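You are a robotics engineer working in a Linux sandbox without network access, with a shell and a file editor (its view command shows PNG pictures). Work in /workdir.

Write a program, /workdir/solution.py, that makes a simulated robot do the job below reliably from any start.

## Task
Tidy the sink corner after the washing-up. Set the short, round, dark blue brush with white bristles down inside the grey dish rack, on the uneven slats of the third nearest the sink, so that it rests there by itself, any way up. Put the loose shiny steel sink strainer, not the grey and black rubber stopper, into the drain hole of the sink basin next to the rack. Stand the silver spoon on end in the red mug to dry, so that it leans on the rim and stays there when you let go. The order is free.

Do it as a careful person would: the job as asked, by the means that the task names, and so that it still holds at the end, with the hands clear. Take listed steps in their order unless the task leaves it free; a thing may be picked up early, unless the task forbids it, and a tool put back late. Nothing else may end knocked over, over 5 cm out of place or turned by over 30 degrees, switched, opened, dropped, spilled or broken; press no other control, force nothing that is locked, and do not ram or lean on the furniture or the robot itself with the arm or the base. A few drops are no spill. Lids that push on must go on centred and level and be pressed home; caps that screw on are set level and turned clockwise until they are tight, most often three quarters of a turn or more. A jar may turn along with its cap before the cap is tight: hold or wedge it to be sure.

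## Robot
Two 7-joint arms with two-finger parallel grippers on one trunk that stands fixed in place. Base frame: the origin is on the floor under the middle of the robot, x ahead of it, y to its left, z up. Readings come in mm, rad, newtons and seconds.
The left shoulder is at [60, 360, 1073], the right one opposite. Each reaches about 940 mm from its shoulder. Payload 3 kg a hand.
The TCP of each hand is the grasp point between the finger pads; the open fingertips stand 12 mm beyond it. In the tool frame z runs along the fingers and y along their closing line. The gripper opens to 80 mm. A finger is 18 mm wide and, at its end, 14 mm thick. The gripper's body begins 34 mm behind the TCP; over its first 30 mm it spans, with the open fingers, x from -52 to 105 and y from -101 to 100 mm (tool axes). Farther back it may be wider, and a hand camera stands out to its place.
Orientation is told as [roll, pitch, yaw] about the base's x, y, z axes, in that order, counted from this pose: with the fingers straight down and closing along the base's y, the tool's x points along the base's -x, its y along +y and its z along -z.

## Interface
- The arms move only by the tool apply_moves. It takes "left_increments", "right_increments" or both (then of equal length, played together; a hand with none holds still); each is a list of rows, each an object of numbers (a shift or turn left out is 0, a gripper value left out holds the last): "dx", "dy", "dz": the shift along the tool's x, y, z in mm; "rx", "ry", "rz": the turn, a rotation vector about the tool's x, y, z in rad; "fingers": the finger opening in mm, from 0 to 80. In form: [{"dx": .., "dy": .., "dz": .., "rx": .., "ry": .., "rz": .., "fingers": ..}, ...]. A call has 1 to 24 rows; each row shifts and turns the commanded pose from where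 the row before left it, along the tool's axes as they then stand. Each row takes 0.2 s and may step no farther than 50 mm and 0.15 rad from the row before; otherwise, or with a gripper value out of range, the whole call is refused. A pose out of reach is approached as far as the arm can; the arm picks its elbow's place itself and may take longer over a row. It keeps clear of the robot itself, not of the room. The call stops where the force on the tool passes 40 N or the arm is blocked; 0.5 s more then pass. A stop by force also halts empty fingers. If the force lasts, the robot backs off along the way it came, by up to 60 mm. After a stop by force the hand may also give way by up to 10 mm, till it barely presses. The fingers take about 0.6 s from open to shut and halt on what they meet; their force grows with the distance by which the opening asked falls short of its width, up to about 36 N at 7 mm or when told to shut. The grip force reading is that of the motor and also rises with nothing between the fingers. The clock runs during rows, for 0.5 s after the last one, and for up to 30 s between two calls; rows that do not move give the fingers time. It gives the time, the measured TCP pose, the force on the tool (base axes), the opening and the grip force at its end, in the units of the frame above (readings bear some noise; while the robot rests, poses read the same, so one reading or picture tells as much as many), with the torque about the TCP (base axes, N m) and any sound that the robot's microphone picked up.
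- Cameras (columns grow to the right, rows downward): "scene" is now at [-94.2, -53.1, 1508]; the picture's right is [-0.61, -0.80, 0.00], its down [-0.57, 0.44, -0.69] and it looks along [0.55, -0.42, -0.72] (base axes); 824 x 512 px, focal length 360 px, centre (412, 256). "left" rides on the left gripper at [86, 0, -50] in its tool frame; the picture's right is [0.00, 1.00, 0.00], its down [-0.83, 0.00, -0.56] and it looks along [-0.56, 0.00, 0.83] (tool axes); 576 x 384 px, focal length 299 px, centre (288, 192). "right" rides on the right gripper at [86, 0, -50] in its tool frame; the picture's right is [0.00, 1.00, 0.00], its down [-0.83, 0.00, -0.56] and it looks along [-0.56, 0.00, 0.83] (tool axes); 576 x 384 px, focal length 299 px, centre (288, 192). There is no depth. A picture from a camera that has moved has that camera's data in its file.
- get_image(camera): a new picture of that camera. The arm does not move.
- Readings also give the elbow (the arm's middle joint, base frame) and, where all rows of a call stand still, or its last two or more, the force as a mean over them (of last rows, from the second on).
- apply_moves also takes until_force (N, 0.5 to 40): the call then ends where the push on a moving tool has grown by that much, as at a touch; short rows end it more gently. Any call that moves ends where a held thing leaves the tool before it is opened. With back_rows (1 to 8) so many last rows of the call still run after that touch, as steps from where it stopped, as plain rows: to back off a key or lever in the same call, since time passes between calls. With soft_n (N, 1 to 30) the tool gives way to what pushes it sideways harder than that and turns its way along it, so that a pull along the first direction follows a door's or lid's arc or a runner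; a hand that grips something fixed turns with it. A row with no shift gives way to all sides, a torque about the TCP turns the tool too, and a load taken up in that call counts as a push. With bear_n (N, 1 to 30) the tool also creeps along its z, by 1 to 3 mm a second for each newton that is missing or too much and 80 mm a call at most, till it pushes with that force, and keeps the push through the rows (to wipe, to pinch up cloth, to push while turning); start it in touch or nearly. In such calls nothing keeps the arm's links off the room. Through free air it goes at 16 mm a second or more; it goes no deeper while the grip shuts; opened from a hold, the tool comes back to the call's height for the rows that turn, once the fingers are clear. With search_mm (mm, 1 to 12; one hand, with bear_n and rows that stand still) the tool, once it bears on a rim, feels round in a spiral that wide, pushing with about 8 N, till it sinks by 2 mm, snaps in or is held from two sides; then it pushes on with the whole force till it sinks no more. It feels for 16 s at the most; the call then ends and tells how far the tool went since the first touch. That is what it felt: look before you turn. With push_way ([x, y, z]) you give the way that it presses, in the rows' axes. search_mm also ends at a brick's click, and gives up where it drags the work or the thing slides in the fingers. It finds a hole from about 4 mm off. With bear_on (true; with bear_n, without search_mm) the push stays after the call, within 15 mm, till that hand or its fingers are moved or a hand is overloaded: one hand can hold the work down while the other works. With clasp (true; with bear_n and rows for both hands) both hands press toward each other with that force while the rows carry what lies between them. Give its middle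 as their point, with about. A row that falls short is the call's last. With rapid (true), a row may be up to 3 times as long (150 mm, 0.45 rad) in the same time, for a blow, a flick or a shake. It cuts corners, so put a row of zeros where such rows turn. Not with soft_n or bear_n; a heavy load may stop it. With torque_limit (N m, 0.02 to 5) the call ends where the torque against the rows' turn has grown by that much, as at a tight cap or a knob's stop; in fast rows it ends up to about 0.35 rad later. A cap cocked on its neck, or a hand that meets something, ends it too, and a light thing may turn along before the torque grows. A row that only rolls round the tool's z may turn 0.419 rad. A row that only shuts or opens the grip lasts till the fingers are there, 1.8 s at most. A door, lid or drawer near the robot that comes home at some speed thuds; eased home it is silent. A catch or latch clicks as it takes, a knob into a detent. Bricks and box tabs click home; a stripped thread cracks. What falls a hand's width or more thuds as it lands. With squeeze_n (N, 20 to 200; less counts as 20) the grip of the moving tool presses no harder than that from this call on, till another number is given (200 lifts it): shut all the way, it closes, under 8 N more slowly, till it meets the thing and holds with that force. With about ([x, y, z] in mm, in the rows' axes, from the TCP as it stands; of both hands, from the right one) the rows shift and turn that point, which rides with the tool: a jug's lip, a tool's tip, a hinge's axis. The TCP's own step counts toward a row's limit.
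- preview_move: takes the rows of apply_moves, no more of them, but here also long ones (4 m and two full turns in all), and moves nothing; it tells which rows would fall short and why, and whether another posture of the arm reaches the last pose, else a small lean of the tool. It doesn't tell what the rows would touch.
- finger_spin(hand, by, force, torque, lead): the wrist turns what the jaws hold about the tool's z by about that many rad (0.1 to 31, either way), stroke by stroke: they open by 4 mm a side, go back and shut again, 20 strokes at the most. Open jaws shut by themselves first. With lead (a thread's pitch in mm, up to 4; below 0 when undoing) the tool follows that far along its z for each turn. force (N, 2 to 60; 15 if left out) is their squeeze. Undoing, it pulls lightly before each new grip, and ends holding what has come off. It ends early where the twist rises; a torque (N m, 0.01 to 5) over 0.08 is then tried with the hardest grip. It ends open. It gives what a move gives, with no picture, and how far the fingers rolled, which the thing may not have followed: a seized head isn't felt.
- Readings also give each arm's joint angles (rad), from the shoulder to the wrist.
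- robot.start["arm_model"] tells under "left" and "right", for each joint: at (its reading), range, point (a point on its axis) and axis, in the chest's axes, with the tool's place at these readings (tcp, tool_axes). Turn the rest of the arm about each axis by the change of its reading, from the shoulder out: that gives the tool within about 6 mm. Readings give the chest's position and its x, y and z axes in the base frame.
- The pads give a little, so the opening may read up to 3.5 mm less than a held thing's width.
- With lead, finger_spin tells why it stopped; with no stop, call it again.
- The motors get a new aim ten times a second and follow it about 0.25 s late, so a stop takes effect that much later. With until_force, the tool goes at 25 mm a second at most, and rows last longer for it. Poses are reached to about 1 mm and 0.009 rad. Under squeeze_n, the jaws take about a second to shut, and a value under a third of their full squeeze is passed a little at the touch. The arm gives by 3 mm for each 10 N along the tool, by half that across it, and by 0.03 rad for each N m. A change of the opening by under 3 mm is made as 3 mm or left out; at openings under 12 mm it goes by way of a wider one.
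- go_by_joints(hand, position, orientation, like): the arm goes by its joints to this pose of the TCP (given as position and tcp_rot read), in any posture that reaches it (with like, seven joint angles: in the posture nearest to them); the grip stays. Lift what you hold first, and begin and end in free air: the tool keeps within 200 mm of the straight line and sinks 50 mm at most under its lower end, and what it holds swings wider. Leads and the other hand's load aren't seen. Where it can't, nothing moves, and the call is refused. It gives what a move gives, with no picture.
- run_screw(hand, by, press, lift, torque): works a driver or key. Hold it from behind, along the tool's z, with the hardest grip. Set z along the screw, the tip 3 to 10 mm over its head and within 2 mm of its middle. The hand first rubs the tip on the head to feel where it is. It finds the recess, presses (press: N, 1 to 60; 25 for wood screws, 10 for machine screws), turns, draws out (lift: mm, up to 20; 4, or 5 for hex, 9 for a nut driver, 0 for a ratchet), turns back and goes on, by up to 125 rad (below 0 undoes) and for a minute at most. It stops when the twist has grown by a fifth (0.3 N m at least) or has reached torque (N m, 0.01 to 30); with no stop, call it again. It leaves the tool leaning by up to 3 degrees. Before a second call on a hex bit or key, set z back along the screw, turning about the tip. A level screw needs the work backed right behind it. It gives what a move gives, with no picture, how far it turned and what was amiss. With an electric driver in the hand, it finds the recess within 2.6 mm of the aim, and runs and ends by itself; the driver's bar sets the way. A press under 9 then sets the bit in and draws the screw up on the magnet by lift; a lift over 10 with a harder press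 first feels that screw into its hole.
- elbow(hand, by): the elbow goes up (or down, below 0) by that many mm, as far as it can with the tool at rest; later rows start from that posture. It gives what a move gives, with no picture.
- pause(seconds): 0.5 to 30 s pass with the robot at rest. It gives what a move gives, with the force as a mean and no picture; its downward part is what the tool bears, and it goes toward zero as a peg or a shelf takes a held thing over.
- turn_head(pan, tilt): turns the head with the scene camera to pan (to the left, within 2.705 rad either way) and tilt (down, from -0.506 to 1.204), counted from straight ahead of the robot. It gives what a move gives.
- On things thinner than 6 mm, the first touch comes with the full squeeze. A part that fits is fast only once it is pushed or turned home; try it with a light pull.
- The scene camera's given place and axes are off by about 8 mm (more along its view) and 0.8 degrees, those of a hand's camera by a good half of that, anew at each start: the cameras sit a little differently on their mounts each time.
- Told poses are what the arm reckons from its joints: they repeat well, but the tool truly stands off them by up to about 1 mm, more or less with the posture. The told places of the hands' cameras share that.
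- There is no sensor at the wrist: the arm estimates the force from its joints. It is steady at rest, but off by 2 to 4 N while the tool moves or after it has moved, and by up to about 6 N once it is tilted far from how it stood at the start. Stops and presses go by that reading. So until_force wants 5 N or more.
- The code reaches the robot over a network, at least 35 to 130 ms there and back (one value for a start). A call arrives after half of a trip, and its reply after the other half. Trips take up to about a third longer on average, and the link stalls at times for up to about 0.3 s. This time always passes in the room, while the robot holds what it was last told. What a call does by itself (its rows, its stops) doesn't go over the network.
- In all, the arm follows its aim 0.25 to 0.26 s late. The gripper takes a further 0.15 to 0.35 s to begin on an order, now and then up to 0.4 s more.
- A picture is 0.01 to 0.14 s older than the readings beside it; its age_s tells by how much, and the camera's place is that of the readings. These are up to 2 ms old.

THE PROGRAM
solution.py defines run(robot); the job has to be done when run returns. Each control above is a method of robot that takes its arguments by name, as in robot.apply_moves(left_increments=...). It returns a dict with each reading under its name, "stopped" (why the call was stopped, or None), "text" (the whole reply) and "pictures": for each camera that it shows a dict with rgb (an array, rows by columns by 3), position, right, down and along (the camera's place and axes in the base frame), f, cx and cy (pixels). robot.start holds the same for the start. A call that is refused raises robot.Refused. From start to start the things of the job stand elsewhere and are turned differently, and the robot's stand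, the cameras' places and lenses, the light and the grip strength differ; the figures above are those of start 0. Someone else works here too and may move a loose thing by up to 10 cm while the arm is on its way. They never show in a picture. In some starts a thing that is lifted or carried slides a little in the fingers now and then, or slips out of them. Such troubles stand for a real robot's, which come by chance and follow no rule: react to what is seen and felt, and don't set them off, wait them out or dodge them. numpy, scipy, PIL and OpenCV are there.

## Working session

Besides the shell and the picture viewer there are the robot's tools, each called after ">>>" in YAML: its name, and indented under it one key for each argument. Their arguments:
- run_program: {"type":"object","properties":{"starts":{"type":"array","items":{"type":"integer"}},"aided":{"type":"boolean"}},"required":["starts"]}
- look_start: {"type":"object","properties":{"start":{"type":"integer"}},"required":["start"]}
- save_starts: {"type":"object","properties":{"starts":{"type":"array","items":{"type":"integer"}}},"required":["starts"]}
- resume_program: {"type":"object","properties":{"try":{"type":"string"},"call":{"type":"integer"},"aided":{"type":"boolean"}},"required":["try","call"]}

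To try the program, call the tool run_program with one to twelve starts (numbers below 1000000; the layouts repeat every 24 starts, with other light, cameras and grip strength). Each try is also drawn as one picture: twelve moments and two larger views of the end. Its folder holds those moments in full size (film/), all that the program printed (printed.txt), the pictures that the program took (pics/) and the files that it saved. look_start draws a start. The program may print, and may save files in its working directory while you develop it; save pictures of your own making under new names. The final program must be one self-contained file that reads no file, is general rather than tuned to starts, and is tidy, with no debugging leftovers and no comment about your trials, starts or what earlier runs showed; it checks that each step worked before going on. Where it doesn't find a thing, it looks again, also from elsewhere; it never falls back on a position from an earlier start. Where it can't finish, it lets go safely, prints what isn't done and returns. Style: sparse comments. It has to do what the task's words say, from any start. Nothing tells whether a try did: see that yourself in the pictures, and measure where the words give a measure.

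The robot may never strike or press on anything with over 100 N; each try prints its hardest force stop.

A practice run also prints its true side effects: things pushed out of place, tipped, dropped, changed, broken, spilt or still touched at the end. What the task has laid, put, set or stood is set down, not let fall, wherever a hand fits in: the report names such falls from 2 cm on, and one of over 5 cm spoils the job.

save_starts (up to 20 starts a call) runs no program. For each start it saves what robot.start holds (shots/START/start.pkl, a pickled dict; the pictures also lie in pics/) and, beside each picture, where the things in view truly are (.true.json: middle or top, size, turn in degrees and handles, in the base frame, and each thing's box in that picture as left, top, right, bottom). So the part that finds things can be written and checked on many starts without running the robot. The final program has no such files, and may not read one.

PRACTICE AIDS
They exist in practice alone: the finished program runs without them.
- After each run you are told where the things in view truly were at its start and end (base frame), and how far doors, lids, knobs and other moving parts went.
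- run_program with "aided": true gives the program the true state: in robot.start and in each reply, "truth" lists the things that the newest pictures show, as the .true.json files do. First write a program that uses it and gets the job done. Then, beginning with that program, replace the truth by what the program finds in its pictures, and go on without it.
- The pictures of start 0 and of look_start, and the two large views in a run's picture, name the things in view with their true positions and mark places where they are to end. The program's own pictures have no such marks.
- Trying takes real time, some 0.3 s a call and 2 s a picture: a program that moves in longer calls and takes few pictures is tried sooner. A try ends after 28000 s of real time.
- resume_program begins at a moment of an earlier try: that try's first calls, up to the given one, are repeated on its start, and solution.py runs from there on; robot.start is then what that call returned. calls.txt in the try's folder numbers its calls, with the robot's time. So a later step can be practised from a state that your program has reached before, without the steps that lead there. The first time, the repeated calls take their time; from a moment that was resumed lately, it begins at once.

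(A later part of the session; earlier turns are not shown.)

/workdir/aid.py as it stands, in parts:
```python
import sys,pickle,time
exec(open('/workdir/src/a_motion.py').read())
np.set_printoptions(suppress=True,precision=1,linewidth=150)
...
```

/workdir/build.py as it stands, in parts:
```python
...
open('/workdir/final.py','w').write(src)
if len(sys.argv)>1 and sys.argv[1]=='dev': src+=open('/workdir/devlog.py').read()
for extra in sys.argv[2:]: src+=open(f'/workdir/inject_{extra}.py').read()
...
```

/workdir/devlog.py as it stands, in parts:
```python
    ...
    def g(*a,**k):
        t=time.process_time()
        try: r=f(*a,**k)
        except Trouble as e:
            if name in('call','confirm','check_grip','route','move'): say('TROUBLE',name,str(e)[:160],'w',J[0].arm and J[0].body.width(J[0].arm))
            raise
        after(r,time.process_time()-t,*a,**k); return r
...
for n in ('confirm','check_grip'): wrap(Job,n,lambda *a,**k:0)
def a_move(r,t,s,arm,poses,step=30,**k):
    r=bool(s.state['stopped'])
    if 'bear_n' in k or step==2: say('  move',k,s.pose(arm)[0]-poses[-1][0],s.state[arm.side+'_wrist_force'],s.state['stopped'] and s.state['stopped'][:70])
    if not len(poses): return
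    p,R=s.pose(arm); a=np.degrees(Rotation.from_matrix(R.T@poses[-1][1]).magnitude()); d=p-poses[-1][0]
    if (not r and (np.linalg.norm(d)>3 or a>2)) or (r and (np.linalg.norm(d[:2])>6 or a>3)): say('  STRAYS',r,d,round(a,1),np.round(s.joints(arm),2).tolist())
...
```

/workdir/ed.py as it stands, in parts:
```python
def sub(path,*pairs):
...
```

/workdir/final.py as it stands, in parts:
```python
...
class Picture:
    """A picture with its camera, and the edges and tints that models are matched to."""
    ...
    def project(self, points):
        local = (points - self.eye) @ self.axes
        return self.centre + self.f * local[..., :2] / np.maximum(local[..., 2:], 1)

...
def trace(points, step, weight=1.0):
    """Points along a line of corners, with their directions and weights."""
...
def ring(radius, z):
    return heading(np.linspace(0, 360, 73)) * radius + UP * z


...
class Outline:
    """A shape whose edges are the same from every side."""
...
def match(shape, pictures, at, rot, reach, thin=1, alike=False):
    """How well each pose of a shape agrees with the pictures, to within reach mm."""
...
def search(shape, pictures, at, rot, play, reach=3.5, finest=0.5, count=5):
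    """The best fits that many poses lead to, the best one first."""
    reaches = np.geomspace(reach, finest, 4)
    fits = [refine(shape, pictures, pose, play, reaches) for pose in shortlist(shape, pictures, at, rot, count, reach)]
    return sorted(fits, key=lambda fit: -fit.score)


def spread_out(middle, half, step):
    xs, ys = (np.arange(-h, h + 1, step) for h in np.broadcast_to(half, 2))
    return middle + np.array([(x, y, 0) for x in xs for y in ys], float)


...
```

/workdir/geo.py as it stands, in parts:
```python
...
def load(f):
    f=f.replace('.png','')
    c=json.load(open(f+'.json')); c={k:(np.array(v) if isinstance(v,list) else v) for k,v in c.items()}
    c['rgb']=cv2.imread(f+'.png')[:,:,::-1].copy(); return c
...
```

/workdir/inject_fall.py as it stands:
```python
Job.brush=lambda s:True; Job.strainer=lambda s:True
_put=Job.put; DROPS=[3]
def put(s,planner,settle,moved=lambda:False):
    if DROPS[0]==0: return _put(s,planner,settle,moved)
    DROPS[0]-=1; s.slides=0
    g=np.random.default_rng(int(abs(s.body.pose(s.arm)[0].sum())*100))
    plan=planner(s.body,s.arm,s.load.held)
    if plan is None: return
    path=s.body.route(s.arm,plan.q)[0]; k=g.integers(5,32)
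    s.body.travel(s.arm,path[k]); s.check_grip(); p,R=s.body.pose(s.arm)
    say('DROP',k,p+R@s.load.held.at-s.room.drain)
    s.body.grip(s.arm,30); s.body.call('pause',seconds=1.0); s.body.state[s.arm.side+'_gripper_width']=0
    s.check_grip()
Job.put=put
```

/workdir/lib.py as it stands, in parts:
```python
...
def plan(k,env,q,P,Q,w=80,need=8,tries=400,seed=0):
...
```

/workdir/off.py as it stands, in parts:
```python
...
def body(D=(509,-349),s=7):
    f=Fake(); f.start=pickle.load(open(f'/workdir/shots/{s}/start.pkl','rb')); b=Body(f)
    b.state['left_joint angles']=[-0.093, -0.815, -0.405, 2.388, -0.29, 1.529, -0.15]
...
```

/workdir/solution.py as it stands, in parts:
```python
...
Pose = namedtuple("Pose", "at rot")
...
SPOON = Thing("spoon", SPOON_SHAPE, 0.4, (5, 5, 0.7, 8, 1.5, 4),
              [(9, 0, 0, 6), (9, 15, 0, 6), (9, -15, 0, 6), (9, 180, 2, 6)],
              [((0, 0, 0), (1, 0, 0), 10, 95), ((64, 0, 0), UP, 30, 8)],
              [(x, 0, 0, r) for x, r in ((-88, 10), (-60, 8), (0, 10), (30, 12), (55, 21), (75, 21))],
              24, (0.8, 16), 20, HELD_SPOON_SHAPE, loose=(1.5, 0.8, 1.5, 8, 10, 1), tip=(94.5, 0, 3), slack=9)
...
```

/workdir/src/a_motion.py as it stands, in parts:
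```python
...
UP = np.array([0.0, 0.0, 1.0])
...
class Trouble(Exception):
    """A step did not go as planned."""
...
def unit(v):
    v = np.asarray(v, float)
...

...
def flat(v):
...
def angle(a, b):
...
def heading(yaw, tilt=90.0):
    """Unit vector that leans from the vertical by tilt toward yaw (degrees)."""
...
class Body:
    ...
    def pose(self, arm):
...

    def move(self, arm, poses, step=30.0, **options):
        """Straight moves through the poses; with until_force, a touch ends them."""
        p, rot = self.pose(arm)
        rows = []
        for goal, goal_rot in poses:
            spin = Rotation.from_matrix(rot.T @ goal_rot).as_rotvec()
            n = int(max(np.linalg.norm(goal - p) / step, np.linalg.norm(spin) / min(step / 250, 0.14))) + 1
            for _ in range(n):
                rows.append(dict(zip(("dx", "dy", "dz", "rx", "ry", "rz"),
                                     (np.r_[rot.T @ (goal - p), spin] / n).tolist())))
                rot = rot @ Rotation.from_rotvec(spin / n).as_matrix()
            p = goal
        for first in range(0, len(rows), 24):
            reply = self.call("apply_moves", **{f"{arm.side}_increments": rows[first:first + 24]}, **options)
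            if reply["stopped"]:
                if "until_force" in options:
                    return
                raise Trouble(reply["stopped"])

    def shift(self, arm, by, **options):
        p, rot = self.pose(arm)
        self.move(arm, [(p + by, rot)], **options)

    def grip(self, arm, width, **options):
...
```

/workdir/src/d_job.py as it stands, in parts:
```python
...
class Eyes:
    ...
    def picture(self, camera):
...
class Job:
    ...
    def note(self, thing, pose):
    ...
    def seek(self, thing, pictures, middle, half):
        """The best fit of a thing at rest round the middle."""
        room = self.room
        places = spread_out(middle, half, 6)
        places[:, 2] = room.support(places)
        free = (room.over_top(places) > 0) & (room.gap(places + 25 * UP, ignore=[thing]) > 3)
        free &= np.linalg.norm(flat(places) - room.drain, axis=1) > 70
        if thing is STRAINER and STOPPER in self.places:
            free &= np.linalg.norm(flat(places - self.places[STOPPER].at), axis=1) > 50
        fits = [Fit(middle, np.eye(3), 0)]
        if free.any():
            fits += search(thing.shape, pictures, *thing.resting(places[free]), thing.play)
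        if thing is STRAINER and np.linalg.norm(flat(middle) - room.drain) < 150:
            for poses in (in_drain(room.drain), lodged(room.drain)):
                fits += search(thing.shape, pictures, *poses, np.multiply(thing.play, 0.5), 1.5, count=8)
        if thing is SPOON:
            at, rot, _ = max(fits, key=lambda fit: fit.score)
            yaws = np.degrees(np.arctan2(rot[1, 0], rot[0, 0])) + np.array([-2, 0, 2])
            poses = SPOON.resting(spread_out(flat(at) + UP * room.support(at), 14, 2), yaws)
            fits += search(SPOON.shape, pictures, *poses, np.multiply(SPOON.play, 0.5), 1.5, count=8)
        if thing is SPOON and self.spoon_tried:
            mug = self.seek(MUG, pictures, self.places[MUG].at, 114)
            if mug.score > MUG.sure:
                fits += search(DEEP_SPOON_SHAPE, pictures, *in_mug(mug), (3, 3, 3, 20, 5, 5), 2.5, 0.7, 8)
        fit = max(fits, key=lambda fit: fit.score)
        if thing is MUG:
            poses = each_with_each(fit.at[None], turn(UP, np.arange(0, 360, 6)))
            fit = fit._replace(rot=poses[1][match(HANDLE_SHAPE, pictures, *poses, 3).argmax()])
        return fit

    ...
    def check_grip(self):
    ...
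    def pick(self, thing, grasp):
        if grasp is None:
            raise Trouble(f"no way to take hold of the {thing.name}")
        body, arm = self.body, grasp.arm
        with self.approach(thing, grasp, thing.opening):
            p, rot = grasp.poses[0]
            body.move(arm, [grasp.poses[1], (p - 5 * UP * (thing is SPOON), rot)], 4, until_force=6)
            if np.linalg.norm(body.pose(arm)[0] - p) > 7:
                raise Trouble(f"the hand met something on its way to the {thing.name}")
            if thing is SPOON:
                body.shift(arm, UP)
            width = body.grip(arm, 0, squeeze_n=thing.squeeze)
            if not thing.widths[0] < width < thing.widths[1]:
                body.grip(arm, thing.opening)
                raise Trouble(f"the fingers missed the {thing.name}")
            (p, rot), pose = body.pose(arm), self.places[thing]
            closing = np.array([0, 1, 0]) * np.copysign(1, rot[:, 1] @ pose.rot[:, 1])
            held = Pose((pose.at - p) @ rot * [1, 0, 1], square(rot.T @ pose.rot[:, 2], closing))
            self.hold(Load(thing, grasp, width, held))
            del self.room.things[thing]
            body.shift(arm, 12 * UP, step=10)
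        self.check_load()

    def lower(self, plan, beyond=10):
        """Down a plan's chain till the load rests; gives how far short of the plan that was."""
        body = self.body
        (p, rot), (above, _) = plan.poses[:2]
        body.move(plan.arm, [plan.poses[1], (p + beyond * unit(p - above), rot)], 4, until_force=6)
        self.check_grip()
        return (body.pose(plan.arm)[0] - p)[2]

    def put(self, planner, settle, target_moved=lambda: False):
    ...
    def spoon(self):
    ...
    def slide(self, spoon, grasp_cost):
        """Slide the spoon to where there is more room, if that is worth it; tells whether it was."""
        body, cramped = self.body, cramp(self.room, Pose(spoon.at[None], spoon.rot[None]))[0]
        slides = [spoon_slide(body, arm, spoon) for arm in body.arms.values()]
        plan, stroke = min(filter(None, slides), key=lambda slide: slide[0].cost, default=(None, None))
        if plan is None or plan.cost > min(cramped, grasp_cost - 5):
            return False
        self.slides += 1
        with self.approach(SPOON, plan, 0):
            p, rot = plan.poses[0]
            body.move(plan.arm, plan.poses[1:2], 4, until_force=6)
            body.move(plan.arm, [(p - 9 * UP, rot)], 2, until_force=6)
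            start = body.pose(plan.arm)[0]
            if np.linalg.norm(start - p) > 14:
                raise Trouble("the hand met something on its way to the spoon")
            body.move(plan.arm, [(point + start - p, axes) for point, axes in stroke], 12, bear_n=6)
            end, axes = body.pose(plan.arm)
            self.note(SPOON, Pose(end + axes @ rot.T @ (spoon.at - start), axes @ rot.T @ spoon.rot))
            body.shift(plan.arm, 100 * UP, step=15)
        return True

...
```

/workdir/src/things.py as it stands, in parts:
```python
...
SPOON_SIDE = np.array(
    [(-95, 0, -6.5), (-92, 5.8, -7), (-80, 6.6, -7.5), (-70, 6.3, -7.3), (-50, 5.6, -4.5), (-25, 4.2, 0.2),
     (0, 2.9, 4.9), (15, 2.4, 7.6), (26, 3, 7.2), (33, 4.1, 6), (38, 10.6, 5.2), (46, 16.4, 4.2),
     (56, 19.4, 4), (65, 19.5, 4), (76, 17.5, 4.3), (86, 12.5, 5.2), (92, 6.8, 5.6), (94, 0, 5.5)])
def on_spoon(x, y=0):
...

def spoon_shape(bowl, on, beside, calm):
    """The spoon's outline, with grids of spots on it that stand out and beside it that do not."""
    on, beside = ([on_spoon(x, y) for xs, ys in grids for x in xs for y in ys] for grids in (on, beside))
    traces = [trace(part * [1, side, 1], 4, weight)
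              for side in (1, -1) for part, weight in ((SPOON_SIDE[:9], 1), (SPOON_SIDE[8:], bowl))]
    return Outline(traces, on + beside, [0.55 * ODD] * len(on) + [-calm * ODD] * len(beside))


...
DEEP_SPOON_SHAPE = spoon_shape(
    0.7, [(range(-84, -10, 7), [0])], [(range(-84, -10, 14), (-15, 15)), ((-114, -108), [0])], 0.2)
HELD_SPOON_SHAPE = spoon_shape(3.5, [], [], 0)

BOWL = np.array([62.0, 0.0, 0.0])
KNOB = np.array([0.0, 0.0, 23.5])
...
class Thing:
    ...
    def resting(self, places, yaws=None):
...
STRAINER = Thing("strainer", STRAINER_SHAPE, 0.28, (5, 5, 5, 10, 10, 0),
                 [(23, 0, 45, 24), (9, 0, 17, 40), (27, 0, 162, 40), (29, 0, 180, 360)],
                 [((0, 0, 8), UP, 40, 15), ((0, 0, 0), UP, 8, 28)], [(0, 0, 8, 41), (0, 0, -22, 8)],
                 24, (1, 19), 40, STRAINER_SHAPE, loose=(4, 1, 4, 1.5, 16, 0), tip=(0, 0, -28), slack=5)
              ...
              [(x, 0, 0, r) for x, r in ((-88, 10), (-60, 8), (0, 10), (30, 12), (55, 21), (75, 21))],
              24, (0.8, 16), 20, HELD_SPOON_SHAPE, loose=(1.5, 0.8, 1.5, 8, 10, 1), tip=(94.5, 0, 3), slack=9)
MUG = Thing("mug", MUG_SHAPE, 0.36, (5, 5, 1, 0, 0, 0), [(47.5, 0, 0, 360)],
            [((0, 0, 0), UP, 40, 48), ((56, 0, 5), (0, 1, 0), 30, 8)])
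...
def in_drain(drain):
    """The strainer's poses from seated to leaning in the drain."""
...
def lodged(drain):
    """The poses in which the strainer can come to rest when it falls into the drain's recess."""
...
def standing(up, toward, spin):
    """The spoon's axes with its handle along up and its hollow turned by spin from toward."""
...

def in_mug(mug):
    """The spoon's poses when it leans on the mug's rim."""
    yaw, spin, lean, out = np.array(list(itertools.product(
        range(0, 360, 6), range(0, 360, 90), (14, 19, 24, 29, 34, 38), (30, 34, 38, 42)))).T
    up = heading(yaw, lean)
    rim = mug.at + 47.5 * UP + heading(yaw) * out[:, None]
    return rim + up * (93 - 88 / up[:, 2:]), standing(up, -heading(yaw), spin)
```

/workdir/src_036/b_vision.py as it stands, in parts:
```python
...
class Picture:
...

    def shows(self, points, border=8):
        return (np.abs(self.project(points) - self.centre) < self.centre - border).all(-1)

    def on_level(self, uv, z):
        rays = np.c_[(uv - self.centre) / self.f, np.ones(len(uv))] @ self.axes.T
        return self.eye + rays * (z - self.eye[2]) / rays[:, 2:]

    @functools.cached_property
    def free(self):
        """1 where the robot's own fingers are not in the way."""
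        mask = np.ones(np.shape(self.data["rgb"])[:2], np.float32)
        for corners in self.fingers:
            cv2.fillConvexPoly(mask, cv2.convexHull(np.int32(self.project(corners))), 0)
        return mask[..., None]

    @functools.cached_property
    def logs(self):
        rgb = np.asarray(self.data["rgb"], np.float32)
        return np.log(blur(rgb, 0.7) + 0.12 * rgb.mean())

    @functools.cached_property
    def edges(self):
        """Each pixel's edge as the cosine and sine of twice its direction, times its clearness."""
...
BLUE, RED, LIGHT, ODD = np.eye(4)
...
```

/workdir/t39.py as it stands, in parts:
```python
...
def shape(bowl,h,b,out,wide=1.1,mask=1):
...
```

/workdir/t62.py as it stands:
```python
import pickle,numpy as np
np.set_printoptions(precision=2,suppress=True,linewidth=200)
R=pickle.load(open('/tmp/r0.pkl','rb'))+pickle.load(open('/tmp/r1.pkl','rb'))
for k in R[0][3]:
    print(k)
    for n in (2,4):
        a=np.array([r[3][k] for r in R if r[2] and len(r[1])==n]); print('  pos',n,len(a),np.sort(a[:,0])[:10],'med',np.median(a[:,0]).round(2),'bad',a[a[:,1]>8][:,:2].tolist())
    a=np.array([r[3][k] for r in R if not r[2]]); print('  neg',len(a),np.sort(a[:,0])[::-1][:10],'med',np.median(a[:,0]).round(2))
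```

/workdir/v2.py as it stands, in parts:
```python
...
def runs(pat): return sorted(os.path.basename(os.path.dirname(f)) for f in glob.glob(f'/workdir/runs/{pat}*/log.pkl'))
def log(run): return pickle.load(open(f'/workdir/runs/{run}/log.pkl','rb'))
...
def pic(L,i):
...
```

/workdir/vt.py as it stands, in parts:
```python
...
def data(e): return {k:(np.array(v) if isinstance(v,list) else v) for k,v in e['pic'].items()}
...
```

View /tmp/a.png

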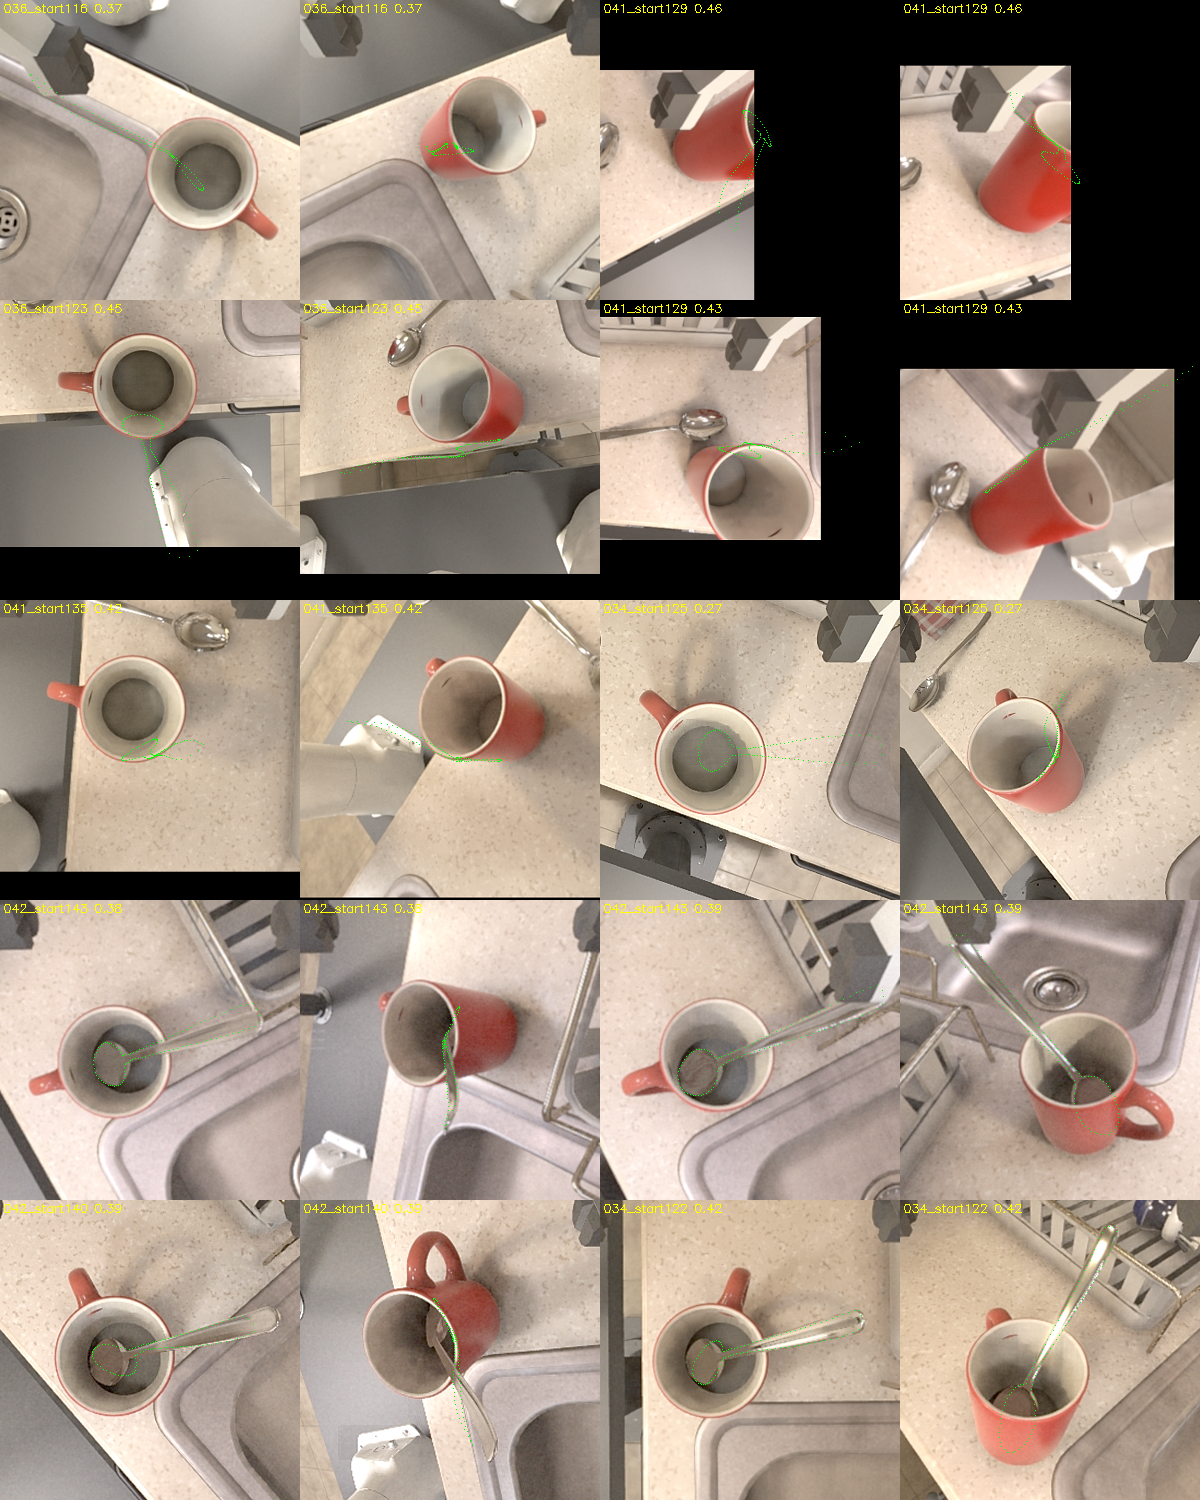

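```bash
cd /workdir && cat > t61.py <<'E'
exec(open('t25.py').read().split("if __name__")[0])
import copy
O=pickle.load(open('/tmp/mugs.pkl','rb'))
pos=[o for o in O if o['C'][2]>975]; neg=[o for o in O if o['C'][2]<940 and len(o['ii'])==2][::2]
def through(P,outline):
    Q=Picture(P.data); Q.eye,Q.axes=P.eye,P.axes
    Q.free=P.free*cv2.fillPoly(np.zeros_like(P.free),[np.int32(P.project(outline))],1)
    return Q
def part(a,b):
    s=SPOON_SIDE[a:b]
    return Outline([trace(s*[1,k,1],3) for k in (1,-1)])
NECK=part(5,11); NB=part(5,14); ALL=part(5,18)
part_=int(sys.argv[1]); res=[]; cur=None
for o in sorted(pos+neg,key=lambda o:o['run'])[part_::2]:
    if o['run']!=cur: L=log(o['run']); cur=o['run']
    P=[pic(L,i) for i in o['ii']]
    mug=search(MUG.shape,P,*MUG.resting(spread_out(flat(o['M'])+UP*910,6,3)),MUG.play,count=1)[0]
    Q=[through(p,mug.at+ring(33,47.5)) for p in P]
    row={}
    def rec(k,f,score=None): row[k]=(f.score if score is None else score,np.linalg.norm(f.at-o['C']),angle(f.rot[:,0],o['x']))
    pl=(3,3,3,20,5,5)
    fits=search(DEEP_SPOON_SHAPE,P,*in_mug(mug),pl,2.5,.7,8); f=fits[0]; rec('now',f)
    for k,s in (('neck',NECK),('nb',NB),('all',ALL)):
        rec(k,search(s,Q,*in_mug(mug),pl,2.5,.7,8)[0])
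        sc=[match(s,Q,g.at[None],g.rot[None],.7)[0] for g in fits]
        rec('veto '+k,f,sc[0])
        i=np.argmax([a+g.score for a,g in zip(sc,fits)]); rec('sum '+k,fits[i],sc[i]+fits[i].score)
    rec('both',search(DEEP_SPOON_SHAPE,P+Q+Q,*in_mug(mug),pl,2.5,.7,8)[0])
    res.append((o['run'],o['ii'],o['C'][2]>975,row))
pickle.dump(res,open(f'/tmp/r{part_}.pkl','wb'))
E
sed -i "s/a\[a\[:,1\]>8\]\[:,:2\].tolist()/a[a[:,1]>10][:,:2].round(2).tolist()[:4]/" t62.py
export OMP_NUM_THREADS=1; time (python t61.py 0 & python t61.py 1; wait); python t62.py
```

```text
now
  pos 2 33 [0.34 0.38 0.39 0.4  0.42 0.42 0.43 0.43 0.44 0.45] med 0.49 bad []
  pos 4 15 [0.31 0.33 0.33 0.33 0.35 0.39 0.39 0.4  0.41 0.42] med 0.4 bad []
  neg 75 [0.48 0.46 0.46 0.43 0.43 0.43 0.42 0.42 0.4  0.4 ] med 0.35
neck
  pos 2 33 [0.29 0.3  0.33 0.33 0.34 0.34 0.36 0.39 0.39 0.39] med 0.42 bad [[0.41, 13.96], [0.41, 11.68], [0.42, 18.5], [0.39, 11.58]]
  pos 4 15 [0.32 0.33 0.34 0.34 0.35 0.35 0.37 0.38 0.39 0.4 ] med 0.38 bad [[0.38, 16.38], [0.4, 25.81], [0.46, 17.32], [0.34, 22.49]]
  neg 75 [0.44 0.42 0.42 0.4  0.4  0.39 0.39 0.38 0.38 0.38] med 0.26
veto neck
  pos 2 33 [0.19 0.23 0.24 0.25 0.25 0.26 0.26 0.28 0.28 0.29] med 0.32 bad []
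  pos 4 15 [0.22 0.24 0.26 0.26 0.28 0.28 0.28 0.3  0.3  0.32] med 0.3 bad []
  neg 75 [0.11 0.08 0.06 0.06 0.05 0.05 0.04 0.03 0.03 0.03] med -0.0
sum neck
  pos 2 33 [0.57 0.62 0.65 0.69 0.71 0.72 0.72 0.73 0.75 0.75] med 0.81 bad []
  pos 4 15 [0.54 0.59 0.59 0.61 0.62 0.65 0.67 0.71 0.73 0.75] med 0.71 bad []
  neg 75 [0.56 0.52 0.52 0.47 0.46 0.45 0.44 0.44 0.44 0.44] med 0.37
nb
  pos 2 33 [0.32 0.33 0.34 0.34 0.35 0.35 0.35 0.35 0.35 0.36] med 0.41 bad [[0.42, 12.81], [0.42, 10.68], [0.38, 12.0], [0.35, 15.05]]
  pos 4 15 [0.32 0.32 0.35 0.35 0.36 0.36 0.37 0.37 0.38 0.39] med 0.37 bad [[0.39, 14.64], [0.39, 10.66], [0.37, 16.79], [0.32, 22.23]]
  neg 75 [0.38 0.36 0.35 0.35 0.35 0.35 0.35 0.34 0.34 0.34] med 0.23
veto nb
  pos 2 33 [0.16 0.19 0.2  0.21 0.25 0.28 0.28 0.28 0.28 0.29] med 0.34 bad []
  pos 4 15 [0.27 0.29 0.3  0.3  0.3  0.3  0.32 0.32 0.33 0.34] med 0.32 bad []
  neg 75 [0.16 0.09 0.09 0.09 0.09 0.07 0.07 0.06 0.06 0.06] med 0.01
sum nb
  pos 2 33 [0.6  0.6  0.61 0.65 0.67 0.73 0.74 0.76 0.76 0.76] med 0.81 bad []
  pos 4 15 [0.58 0.63 0.65 0.65 0.66 0.68 0.69 0.74 0.74 0.75] med 0.74 bad []
  neg 75 [0.57 0.54 0.5  0.47 0.47 0.45 0.45 0.45 0.44 0.44] med 0.39
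all
  pos 2 33 [0.33 0.33 0.37 0.38 0.39 0.39 0.4  0.4  0.4  0.4 ] med 0.42 bad []
  pos 4 15 [0.35 0.37 0.37 0.38 0.38 0.38 0.38 0.38 0.41 0.41] med 0.38 bad []
  neg 75 [0.27 0.27 0.27 0.25 0.25 0.24 0.22 0.22 0.22 0.22] med 0.19
veto all
  pos 2 33 [0.16 0.16 0.19 0.22 0.3  0.33 0.34 0.35 0.35 0.36] med 0.39 bad []
  pos 4 15 [0.33 0.34 0.34 0.34 0.35 0.35 0.36 0.36 0.38 0.38] med 0.36 bad []
  neg 75 [0.18 0.11 0.09 0.08 0.08 0.08 0.08 0.07 0.07 0.06] med 0.02
sum all
  pos 2 33 [0.55 0.61 0.62 0.69 0.69 0.75 0.77 0.81 0.82 0.82] med 0.87 bad []
  pos 4 15 [0.64 0.69 0.69 0.69 0.69 0.72 0.74 0.78 0.79 0.8 ] med 0.78 bad []
  neg 75 [0.58 0.5  0.49 0.48 0.48 0.46 0.46 0.46 0.46 0.45] med 0.4
both
  pos 2 33 [0.37 0.38 0.39 0.39 0.4  0.42 0.43 0.43 0.43 0.44] med 0.46 bad [[0.37, 61.29]]
  pos 4 15 [0.33 0.35 0.35 0.36 0.36 0.38 0.41 0.41 0.42 0.43] med 0.41 bad []
  neg 75 [0.79 0.74 0.67 0.66 0.66 0.63 0.59 0.56 0.52 0.5 ] med 0.35
real	2m40.995s
user	4m55.596s
sys	0m3.730s
```

```bash
cd /workdir && python - <<'E'
s=open('t61.py').read()
a=s.index("    fits=search(DEEP"); b=s.index("    res.append")
s=s[:a]+'''    for k,sh in V.items(): rec(k,search(sh,Q,*in_mug(mug),pl,2.5,.7,8)[0])
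'''+s[b:]
s=s.replace("NECK=part(5,11)","""def ws(a,w): return Outline([trace(p*[1,k,1],3,x) for k in (1,-1) for p,x in ((SPOON_SIDE[a:10],w),(SPOON_SIDE[9:],1))])
V={'held':HELD_SPOON_SHAPE,'5w1':ws(5,1),'5w1.7':ws(5,1.7),'6w1':ws(6,1),'6w2':ws(6,2),'4w1':ws(4,1)}
NECK=part(5,11)""").replace("len(o['ii'])==2][::2]","len(o['ii'])==2][1::2]")
open('t63.py','w').write(s)
E
export OMP_NUM_THREADS=1; time (python t63.py 0 & python t63.py 1; wait); python t62.py
```

```text
held
  pos 2 33 [0.28 0.29 0.34 0.34 0.35 0.36 0.38 0.38 0.38 0.38] med 0.4 bad []
  pos 4 15 [0.37 0.42 0.42 0.43 0.43 0.44 0.44 0.44 0.44 0.45] med 0.44 bad []
  neg 75 [0.28 0.28 0.25 0.25 0.25 0.24 0.24 0.24 0.24 0.24] med 0.19
5w1
  pos 2 33 [0.33 0.34 0.37 0.38 0.39 0.4  0.4  0.4  0.4  0.4 ] med 0.42 bad []
  pos 4 15 [0.35 0.37 0.37 0.38 0.38 0.38 0.38 0.39 0.4  0.41] med 0.39 bad []
  neg 75 [0.33 0.33 0.29 0.27 0.27 0.27 0.27 0.25 0.25 0.24] med 0.18
5w1.7
  pos 2 33 [0.32 0.34 0.34 0.35 0.36 0.37 0.38 0.38 0.38 0.38] med 0.41 bad []
  pos 4 15 [0.33 0.33 0.35 0.35 0.35 0.36 0.36 0.37 0.39 0.39] med 0.37 bad [[0.35, 17.82], [0.35, 18.83]]
  neg 75 [0.31 0.3  0.28 0.25 0.25 0.24 0.24 0.23 0.23 0.23] med 0.18
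6w1
  pos 2 33 [0.34 0.34 0.36 0.4  0.4  0.4  0.41 0.42 0.42 0.42] med 0.44 bad [[0.34, 12.29], [0.36, 14.35]]
  pos 4 15 [0.36 0.39 0.39 0.4  0.41 0.41 0.41 0.42 0.42 0.42] med 0.42 bad [[0.42, 26.19]]
  neg 75 [0.32 0.31 0.3  0.3  0.29 0.27 0.26 0.26 0.26 0.25] med 0.2
6w2
  pos 2 33 [0.35 0.35 0.35 0.36 0.38 0.39 0.39 0.39 0.39 0.4 ] med 0.42 bad [[0.35, 10.63]]
  pos 4 15 [0.33 0.36 0.36 0.37 0.37 0.38 0.39 0.39 0.41 0.41] med 0.39 bad [[0.37, 17.86], [0.42, 21.87], [0.37, 21.97]]
  neg 75 [0.34 0.31 0.29 0.28 0.27 0.27 0.27 0.27 0.26 0.26] med 0.21
4w1
  pos 2 33 [0.28 0.32 0.33 0.33 0.33 0.34 0.37 0.38 0.38 0.39] med 0.4 bad [[0.34, 13.26]]
  pos 4 15 [0.35 0.36 0.37 0.38 0.38 0.38 0.39 0.39 0.41 0.41] med 0.39 bad []
  neg 75 [0.3  0.29 0.29 0.29 0.28 0.26 0.25 0.24 0.24 0.24] med 0.17
real	2m9.925s
user	3m56.409s
sys	0m2.960s
```

```bash
cd /workdir && cat > t64.py <<'E'
exec(open('t25.py').read().split("if __name__")[0])
O=pickle.load(open('/tmp/mugs.pkl','rb'))
pos=[o for o in O if o['C'][2]>975]; neg=[o for o in O if o['C'][2]<940 and len(o['ii'])==2]
def masked(P,mug,out):
    Q=Picture(P.data); Q.eye,Q.axes=P.eye,P.axes
    m=np.full_like(P.free,out)
    cv2.fillConvexPoly(m,cv2.convexHull(np.int32(P.project(mug.at+np.vstack([ring(42,49),ring(42,-47)])))),0)
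    cv2.fillPoly(m,[np.int32(P.project(mug.at+ring(33,47.5)))],1)
    Q.free=P.free*m
    return Q
def ws(a,w): return Outline([trace(p*[1,k,1],3,x) for k in (1,-1) for p,x in ((SPOON_SIDE[a:10],w),(SPOON_SIDE[9:],1))])
IN=ws(5,1); E1=spoon_shape(1,[],[],0); E2=spoon_shape(2,[],[],0)
part_=int(sys.argv[1]); res=[]; cur=None
for o in sorted(pos+neg,key=lambda o:o['run'])[part_::2]:
    if o['run']!=cur: L=log(o['run']); cur=o['run']
    P=[pic(L,i) for i in o['ii']]
    mug=search(MUG.shape,P,*MUG.resting(spread_out(flat(o['M'])+UP*910,6,3)),MUG.play,count=1)[0]
    Q=[masked(p,mug,0) for p in P]; M=[masked(p,mug,1) for p in P]
    row={}
    def rec(k,f,score=None): row[k]=(f.score if score is None else score,np.linalg.norm(f.at-o['C']),angle(f.rot[:,0],o['x']))
    pl=(3,3,3,20,5,5)
    for k,sh in (('E1',E1),('E2',E2),('held',HELD_SPOON_SHAPE)):
        fits=search(sh,M,*in_mug(mug),pl,2.5,.7,8); rec(k,fits[0])
        sc=[match(IN,Q,g.at[None],g.rot[None],.7)[0] for g in fits]
        i=np.argmax([a+g.score for a,g in zip(sc,fits)]); rec('sum '+k,fits[i],(sc[i]+fits[i].score)/2)
        i=np.argmax([min(a,g.score) for a,g in zip(sc,fits)]); rec('min '+k,fits[i],min(sc[i],fits[i].score))
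    res.append((o['run'],o['ii'],o['C'][2]>975,row))
pickle.dump(res,open(f'/tmp/r{part_}.pkl','wb'))
E
export OMP_NUM_THREADS=1; time (python t64.py 0 & python t64.py 1; wait); python t62.py
```

```text
E1
  pos 2 33 [0.29 0.3  0.33 0.33 0.33 0.33 0.34 0.36 0.36 0.36] med 0.38 bad []
  pos 4 15 [0.28 0.28 0.29 0.3  0.31 0.31 0.32 0.33 0.33 0.34] med 0.33 bad []
  neg 150 [0.29 0.29 0.28 0.25 0.24 0.24 0.24 0.24 0.23 0.23] med 0.16
sum E1
  pos 2 33 [0.32 0.32 0.35 0.35 0.36 0.37 0.37 0.37 0.37 0.37] med 0.39 bad []
  pos 4 15 [0.31 0.32 0.32 0.33 0.33 0.34 0.35 0.35 0.36 0.37] med 0.35 bad []
  neg 150 [0.33 0.29 0.26 0.25 0.24 0.22 0.22 0.21 0.21 0.21] med 0.15
min E1
  pos 2 33 [0.29 0.3  0.33 0.33 0.33 0.33 0.34 0.36 0.36 0.36] med 0.38 bad []
  pos 4 15 [0.28 0.28 0.29 0.3  0.31 0.31 0.32 0.33 0.33 0.34] med 0.33 bad []
  neg 150 [0.28 0.24 0.24 0.22 0.21 0.2  0.19 0.19 0.19 0.19] med 0.14
E2
  pos 2 33 [0.31 0.33 0.34 0.35 0.36 0.36 0.37 0.38 0.38 0.38] med 0.39 bad []
  pos 4 15 [0.31 0.32 0.33 0.33 0.33 0.33 0.33 0.35 0.35 0.36] med 0.35 bad []
  neg 150 [0.25 0.24 0.23 0.23 0.23 0.23 0.22 0.22 0.21 0.21] med 0.16
sum E2
  pos 2 33 [0.28 0.34 0.34 0.37 0.37 0.37 0.37 0.38 0.38 0.38] med 0.4 bad []
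  pos 4 15 [0.33 0.34 0.34 0.34 0.35 0.35 0.35 0.36 0.38 0.38] med 0.36 bad []
  neg 150 [0.3  0.24 0.24 0.23 0.22 0.22 0.22 0.22 0.21 0.21] med 0.16
min E2
  pos 2 33 [0.25 0.33 0.34 0.35 0.36 0.36 0.37 0.37 0.37 0.37] med 0.39 bad []
  pos 4 15 [0.31 0.32 0.33 0.33 0.33 0.33 0.33 0.35 0.35 0.36] med 0.35 bad []
  neg 150 [0.25 0.23 0.23 0.22 0.21 0.21 0.2  0.2  0.2  0.2 ] med 0.15
held
  pos 2 33 [0.28 0.3  0.37 0.37 0.38 0.38 0.38 0.39 0.39 0.39] med 0.41 bad []
  pos 4 15 [0.35 0.35 0.35 0.36 0.37 0.37 0.37 0.37 0.38 0.39] med 0.37 bad []
  neg 150 [0.26 0.25 0.24 0.24 0.24 0.24 0.23 0.23 0.23 0.23] med 0.18
sum held
  pos 2 33 [0.27 0.29 0.36 0.36 0.36 0.38 0.38 0.38 0.39 0.39] med 0.41 bad []
  pos 4 15 [0.35 0.35 0.36 0.36 0.37 0.37 0.37 0.38 0.39 0.39] med 0.38 bad []
  neg 150 [0.25 0.25 0.24 0.24 0.23 0.23 0.22 0.22 0.22 0.22] med 0.17
min held
  pos 2 33 [0.26 0.28 0.35 0.35 0.36 0.37 0.37 0.37 0.37 0.37] med 0.4 bad []
  pos 4 15 [0.35 0.35 0.35 0.36 0.36 0.37 0.37 0.37 0.37 0.38] med 0.37 bad []
  neg 150 [0.25 0.24 0.24 0.23 0.23 0.22 0.22 0.22 0.21 0.21] med 0.16
real	2m59.373s
user	5m21.269s
sys	0m2.512s
```

```bash
cd /workdir && cp -r src src_042 && cat > /tmp/e.py <<'E'
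from ed import sub
sub('src/b_vision.py',
('''    @functools.cached_property
    def free(self):
        """1 where the robot's own fingers are not in the way."""
        mask = np.ones(np.shape(self.data["rgb"])[:2], np.float32)
        for corners in self.fingers:
            cv2.fillConvexPoly(mask, cv2.convexHull(np.int32(self.project(corners))), 0)
        return mask[..., None]
''','''    def hull(self, points):
        """1 within the convex outline of the points."""
        mask = np.zeros(np.shape(self.data["rgb"])[:2], np.float32)
        return cv2.fillConvexPoly(mask, cv2.convexHull(np.int32(self.project(points))), 1)[..., None]

    @functools.cached_property
    def free(self):
        """1 where the robot's own fingers are not in the way."""
        mask = np.ones((*np.shape(self.data["rgb"])[:2], 1), np.float32)
        for corners in self.fingers:
            mask *= 1 - self.hull(corners)
        return mask

    def past(self, vessel, opening):
        """The picture with a vessel blanked out, save for what shows through its opening."""
        rest = Picture(self.data)
        rest.eye, rest.axes = self.eye, self.axes
        rest.free = self.free * np.maximum(1 - self.hull(vessel), self.hull(opening))
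        return rest
'''))
sub('src/things.py',
(('def spoon_shape(','BOWL = np'),'''def spoon_edges(bowl):
    return [trace(part * [1, side, 1], 4, weight)
            for side in (1, -1) for part, weight in ((SPOON_SIDE[:9], 1), (SPOON_SIDE[8:], bowl))]


def spoon_spots(*grids):
    return [on_spoon(x, y) for xs, ys in grids for x in xs for y in ys]


ON_SPOON = spoon_spots((range(-84, 24, 9), [0]), ((48, 58, 68, 78), (-9, 0, 9)))
BY_SPOON = spoon_spots(((40, 55, 70, 85), (-30, 30)), ((-80, -50, -20, 10), (-15, 15)), ((-108, 106), (-6, 6)))
SPOON_SHAPE = Outline(spoon_edges(2.5), ON_SPOON + BY_SPOON,
                      [0.55 * ODD] * len(ON_SPOON) + [-0.75 * ODD] * len(BY_SPOON))
SPOON_OUTLINE = Outline(spoon_edges(3.5))

'''),
('HELD_SPOON_SHAPE, loose','SPOON_OUTLINE, loose'),
(('def in_mug(mug):','    yaw, spin, lean, out'),'''def spoon_in_mug(pictures, mug):
    """The best fit of the spoon leaning on the mug's rim, scored to compare with one of it lying."""
'''),
('''    return rim + up * (93 - 88 / up[:, 2:]), standing(up, -heading(yaw), spin)
''','''    poses = rim + up * (93 - 88 / up[:, 2:]), standing(up, -heading(yaw), spin)
    vessel, opening = mug.at + np.vstack([ring(42, 49), ring(42, -47)]), mug.at + ring(33, 47.5)
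    pictures = [picture.past(vessel, opening) for picture in pictures]
    fit = search(SPOON_OUTLINE, pictures, *poses, (3, 3, 3, 20, 5, 5), 2.5, 0.7, 8)[0]
    return fit._replace(score=1.25 * fit.score)
'''))
sub('src/d_job.py',
('fits += search(DEEP_SPOON_SHAPE, pictures, *in_mug(mug), (3, 3, 3, 20, 5, 5), 2.5, 0.7, 8)','fits.append(spoon_in_mug(pictures, mug))'))
E
PYTHONPATH=/workdir python /tmp/e.py; grep -n "SPOON_OUTLINE\|spoon_in_mug\|DEEP\|HELD_SP" src/*.py; sed -n 38,62p src/things.py
cat > t65.py <<'E'
exec(open('t25.py').read().split("if __name__")[0])
import re
part=int(sys.argv[1])
for r in (runs('034')+runs('036')+runs('04'))[part::2]:
    L=log(r); txt=open(f'runs/{r}/dev.txt').read()
    m=re.search(r'DRAIN \[(\d+), (\d+)\]',txt); P=[pic(L,int(i)) for i in m.groups()]
    D=L['D']; out=[]
    for poses in (in_drain(D),lodged(D)):
        f=search(STRAINER.shape,P,*poses,np.multiply(STRAINER.play,.5),1.5,count=8)[0]
        out.append(f"{f.score:.2f} z{f.at[2]:.0f} t{angle(f.rot[:,2],UP):.0f}")
    pos=re.findall(r'seek strainer \[[\d, ]+\] \[.*?(73\d)\.\] tilt \S+ (\S+)',txt)
    print(r,out,pos,flush=True)
E
export OMP_NUM_THREADS=1; time (python t65.py 0 & python t65.py 1; wait)
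```

```text
src/d_job.py:197:                fits.append(spoon_in_mug(pictures, mug))
src/things.py:63:SPOON_OUTLINE = Outline(spoon_edges(3.5))
src/things.py:115:              24, (0.8, 16), 20, SPOON_OUTLINE, loose=(1.5, 0.8, 1.5, 8, 10, 1), tip=(94.5, 0, 3), slack=9)
src/things.py:148:def spoon_in_mug(pictures, mug):
src/things.py:157:    fit = search(SPOON_OUTLINE, pictures, *poses, (3, 3, 3, 20, 5, 5), 2.5, 0.7, 8)[0]
    [trace([(42, y, 33), (60, y, 36), (73, y, 22)], 5) for y in (-7, 7)],
    [(48, 0, 31), (60, 0, 31), (70, 0, 20), (70, 0, 5), (62, 0, -10), (48, 0, -22)], [RED] * 6)
SPOON_SIDE = np.array(
    [(-95, 0, -6.5), (-92, 5.8, -7), (-80, 6.6, -7.5), (-70, 6.3, -7.3), (-50, 5.6, -4.5), (-25, 4.2, 0.2),
     (0, 2.9, 4.9), (15, 2.4, 7.6), (26, 3, 7.2), (33, 4.1, 6), (38, 10.6, 5.2), (46, 16.4, 4.2),
     (56, 19.4, 4), (65, 19.5, 4), (76, 17.5, 4.3), (86, 12.5, 5.2), (92, 6.8, 5.6), (94, 0, 5.5)])


def on_spoon(x, y=0):
    return np.stack(np.broadcast_arrays(x, y, np.interp(x, *SPOON_SIDE.T[::2])), -1)


def spoon_edges(bowl):
    return [trace(part * [1, side, 1], 4, weight)
            for side in (1, -1) for part, weight in ((SPOON_SIDE[:9], 1), (SPOON_SIDE[8:], bowl))]


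def spoon_spots(*grids):
    return [on_spoon(x, y) for xs, ys in grids for x in xs for y in ys]


ON_SPOON = spoon_spots((range(-84, 24, 9), [0]), ((48, 58, 68, 78), (-9, 0, 9)))
BY_SPOON = spoon_spots(((40, 55, 70, 85), (-30, 30)), ((-80, -50, -20, 10), (-15, 15)), ((-108, 106), (-6, 6)))
SPOON_SHAPE = Outline(spoon_edges(2.5), ON_SPOON + BY_SPOON,
                      [0.55 * ODD] * len(ON_SPOON) + [-0.75 * ODD] * len(BY_SPOON))
034_start103 ['0.22 z737 t18', '0.25 z765 t164'] [('735', '0.43')]
034_start104 ['0.20 z754 t13', '0.19 z759 t17'] [('736', '0.31'), ('736', '0.3')]
034_start109 ['0.20 z739 t22', '0.24 z765 t163'] [('734', '0.41')]
034_start110 ['0.22 z763 t15', '0.20 z768 t166'] [('734', '0.31')]
034_start120 ['0.20 z734 t11', '0.21 z766 t91'] [('736', '0.35')]
034_start121 ['0.20 z736 t13', '0.25 z768 t166'] [('735', '0.39')]
034_start123 ['0.21 z736 t14', '0.21 z765 t150'] [('736', '0.43')]
034_start122 ['0.19 z744 t23', '0.21 z767 t161'] [('735', '0.34')]
034_start125 ['0.19 z765 t22', '0.19 z764 t163'] [('736', '0.42')]
034_start124 ['0.21 z763 t14', '0.21 z767 t165'] [('736', '0.41')]
034_start127 ['0.20 z766 t11', '0.24 z766 t171'] [('735', '0.35')]
034_start126 ['0.21 z760 t6', '0.17 z754 t28'] [('735', '0.35')]
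036_start112 ['0.18 z760 t2', '0.20 z761 t89'] []
036_start100 ['0.21 z762 t11', '0.19 z778 t162'] []
036_start115 ['0.21 z750 t16', '0.19 z758 t20'] []
036_start113 ['0.18 z755 t6', '0.20 z767 t159'] []
036_start123 ['0.21 z737 t17', '0.16 z765 t140'] []
036_start116 ['0.20 z760 t5', '0.20 z782 t166'] []
041_start128 ['0.21 z764 t7', '0.21 z765 t87'] []
040_start123 ['0.18 z753 t4', '0.16 z754 t24'] []
041_start130 ['0.21 z764 t6', '0.22 z779 t168'] []
041_start129 ['0.20 z762 t9', '0.19 z782 t169'] []
041_start133 ['0.17 z758 t21', '0.25 z777 t168'] []
041_start131 ['0.21 z764 t18', '0.23 z765 t158'] []
042_start140 ['0.20 z765 t12', '0.19 z766 t147'] [('735', '0.43')]
041_start135 ['0.20 z762 t11', '0.21 z770 t87'] []
042_start142 ['0.19 z760 t6', '0.22 z768 t166'] [('735', '0.42')]
042_start141 ['0.22 z765 t10', '0.23 z766 t164'] [('736', '0.32')]
042_start143 ['0.21 z736 t17', '0.26 z766 t165'] [('735', '0.31')]
042_start144 ['0.18 z757 t2', '0.17 z762 t86'] [('735', '0.4')]
042_start145 ['0.20 z735 t17', '0.27 z767 t165'] [('736', '0.34')]
042_start146 ['0.21 z766 t17', '0.21 z766 t138'] [('735', '0.35')]
042_start147 ['0.18 z757 t32', '0.24 z766 t164'] [('735', '0.36')]
042_start148 ['0.22 z762 t3', '0.22 z775 t123'] [('735', '0.33')]
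042_start149 ['0.21 z764 t7', '0.23 z770 t122'] [('735', '0.33')]
042_start150 ['0.19 z738 t27', '0.16 z755 t24'] [('735', '0.35')]
042_start158 ['0.19 z757 t13', '0.22 z765 t162'] [('736', '0.32')]
real	0m41.910s
user	1m7.660s
sys	0m7.398s
```

```bash
cd /workdir && cat > /tmp/e.py <<'E'
from ed import sub
sub('src/a_motion.py',
('''    def move(self, arm, poses, step=30.0, **options):
        """Straight moves through the poses; with until_force, a touch ends them."""
        p, rot = self.pose(arm)
        rows = []
        for goal, goal_rot in poses:
''','''    def move(self, arm, poses, steps, **options):
        """Straight moves through the poses, by so many mm a row; with until_force, a touch ends them."""
        p, rot = self.pose(arm)
        rows = []
        for (goal, goal_rot), step in zip(poses, np.broadcast_to(steps, len(poses))):
'''),
('''    def shift(self, arm, by, **options):
        p, rot = self.pose(arm)
        self.move(arm, [(p + by, rot)], **options)
''','''    def touch(self, plan, beyond):
        """Gently in along a plan's chain and that far beyond its end, up to a touch; gives the way left to the end."""
        p, rot = plan.poses[0]
        self.move(plan.arm, [plan.poses[1], (p + beyond, rot)], (4, 2), until_force=6)
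        return self.pose(plan.arm)[0] - p

    def lift(self, arm, by):
        p, rot = self.pose(arm)
        self.move(arm, [(p + by * UP, rot)], 10)
'''))
sub('src/d_job.py',
('''            p, rot = grasp.poses[0]
            body.move(arm, [grasp.poses[1], (p - 5 * UP * (thing is SPOON), rot)], 4, until_force=6)
            if np.linalg.norm(body.pose(arm)[0] - p) > 7:
''','''            if np.linalg.norm(body.touch(grasp, -4 * UP * (thing is SPOON))) > 7:
'''),
('body.shift(arm, UP)','body.lift(arm, 1)'),
('body.shift(arm, 12 * UP, step=10)','body.lift(arm, 12)'),
('''        body = self.body
        (p, rot), (above, _) = plan.poses[:2]
        body.move(plan.arm, [plan.poses[1], (p + beyond * unit(p - above), rot)], 4, until_force=6)
        self.check_grip()
        return (body.pose(plan.arm)[0] - p)[2]
''','''        short = self.body.touch(plan, beyond * unit(plan.poses[0][0] - plan.poses[1][0]))[2]
        self.check_grip()
        return short
'''),
('''            p, rot = plan.poses[0]
            body.move(plan.arm, plan.poses[1:2], 4, until_force=6)
            body.move(plan.arm, [(p - 9 * UP, rot)], 2, until_force=6)
            start = body.pose(plan.arm)[0]
            if np.linalg.norm(start - p) > 14:
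                raise Trouble("the hand met something on its way to the spoon")
            body.move(plan.arm, [(point + start - p, axes) for point, axes in stroke], 12, bear_n=6)
            end, axes = body.pose(plan.arm)
            self.note(SPOON, Pose(end + axes @ rot.T @ (spoon.at - start), axes @ rot.T @ spoon.rot))
            body.shift(plan.arm, 100 * UP, step=15)
''','''            offset = body.touch(plan, -9 * UP)
            if np.linalg.norm(offset) > 14:
                raise Trouble("the hand met something on its way to the spoon")
            start, before = body.pose(plan.arm)
            body.move(plan.arm, [(point + offset, rot) for point, rot in stroke], 12, bear_n=6)
            end, after = body.pose(plan.arm)
            self.note(SPOON, Pose(end + after @ before.T @ (spoon.at - start), after @ before.T @ spoon.rot))
            body.lift(plan.arm, 100)
'''))
sub('devlog.py',
("def a_move(r,t,s,arm,poses,step=30,**k):","def a_move(r,t,s,arm,poses,step,**k):"),
("if 'bear_n' in k or step==2:","if 'bear_n' in k or 'until_force' in k and s.state['stopped']:"),
("s.state['stopped'] and s.state['stopped'][:70]","s.state['stopped'] and s.state['stopped'][:30]"))
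E
PYTHONPATH=/workdir python /tmp/e.py; grep -n "shift(\|\.move(" src/*.py inject_fall.py inject_drop.py inject_only.py; python build.py dev; python -m pyflakes solution.py 2>&1 | head
```

```text
src/a_motion.py:479:        self.move(plan.arm, [plan.poses[1], (p + beyond, rot)], (4, 2), until_force=6)
src/a_motion.py:484:        self.move(arm, [(p + by * UP, rot)], 10)
src/a_motion.py:503:                    self.move(plan.arm, rest, 15)
src/d_job.py:304:            self.body.move(plan.arm, plan.poses[3:1:-1], 15)
src/d_job.py:349:                self.body.move(self.arm, plan.poses[3:1:-1], 15)
src/d_job.py:360:            self.body.move(self.arm, plan.poses[3:1:-1], 15)
src/d_job.py:410:            body.move(arm, [(body.pose(arm)[0] + 6 * UP, rot), (p + aside + 5 * UP, rot)], 6)
src/d_job.py:411:            body.move(arm, [(flat(p + aside) + UP * (seat - 5), rot)], 2, until_force=5)
src/d_job.py:436:            self.body.move(self.arm, [(point, rot) for point in off_the_handle(p, rot)], 15)
src/d_job.py:466:            body.move(plan.arm, [(point + offset, rot) for point, rot in stroke], 12, bear_n=6)
[] 1835
python3.13: No module named pyflakes
```

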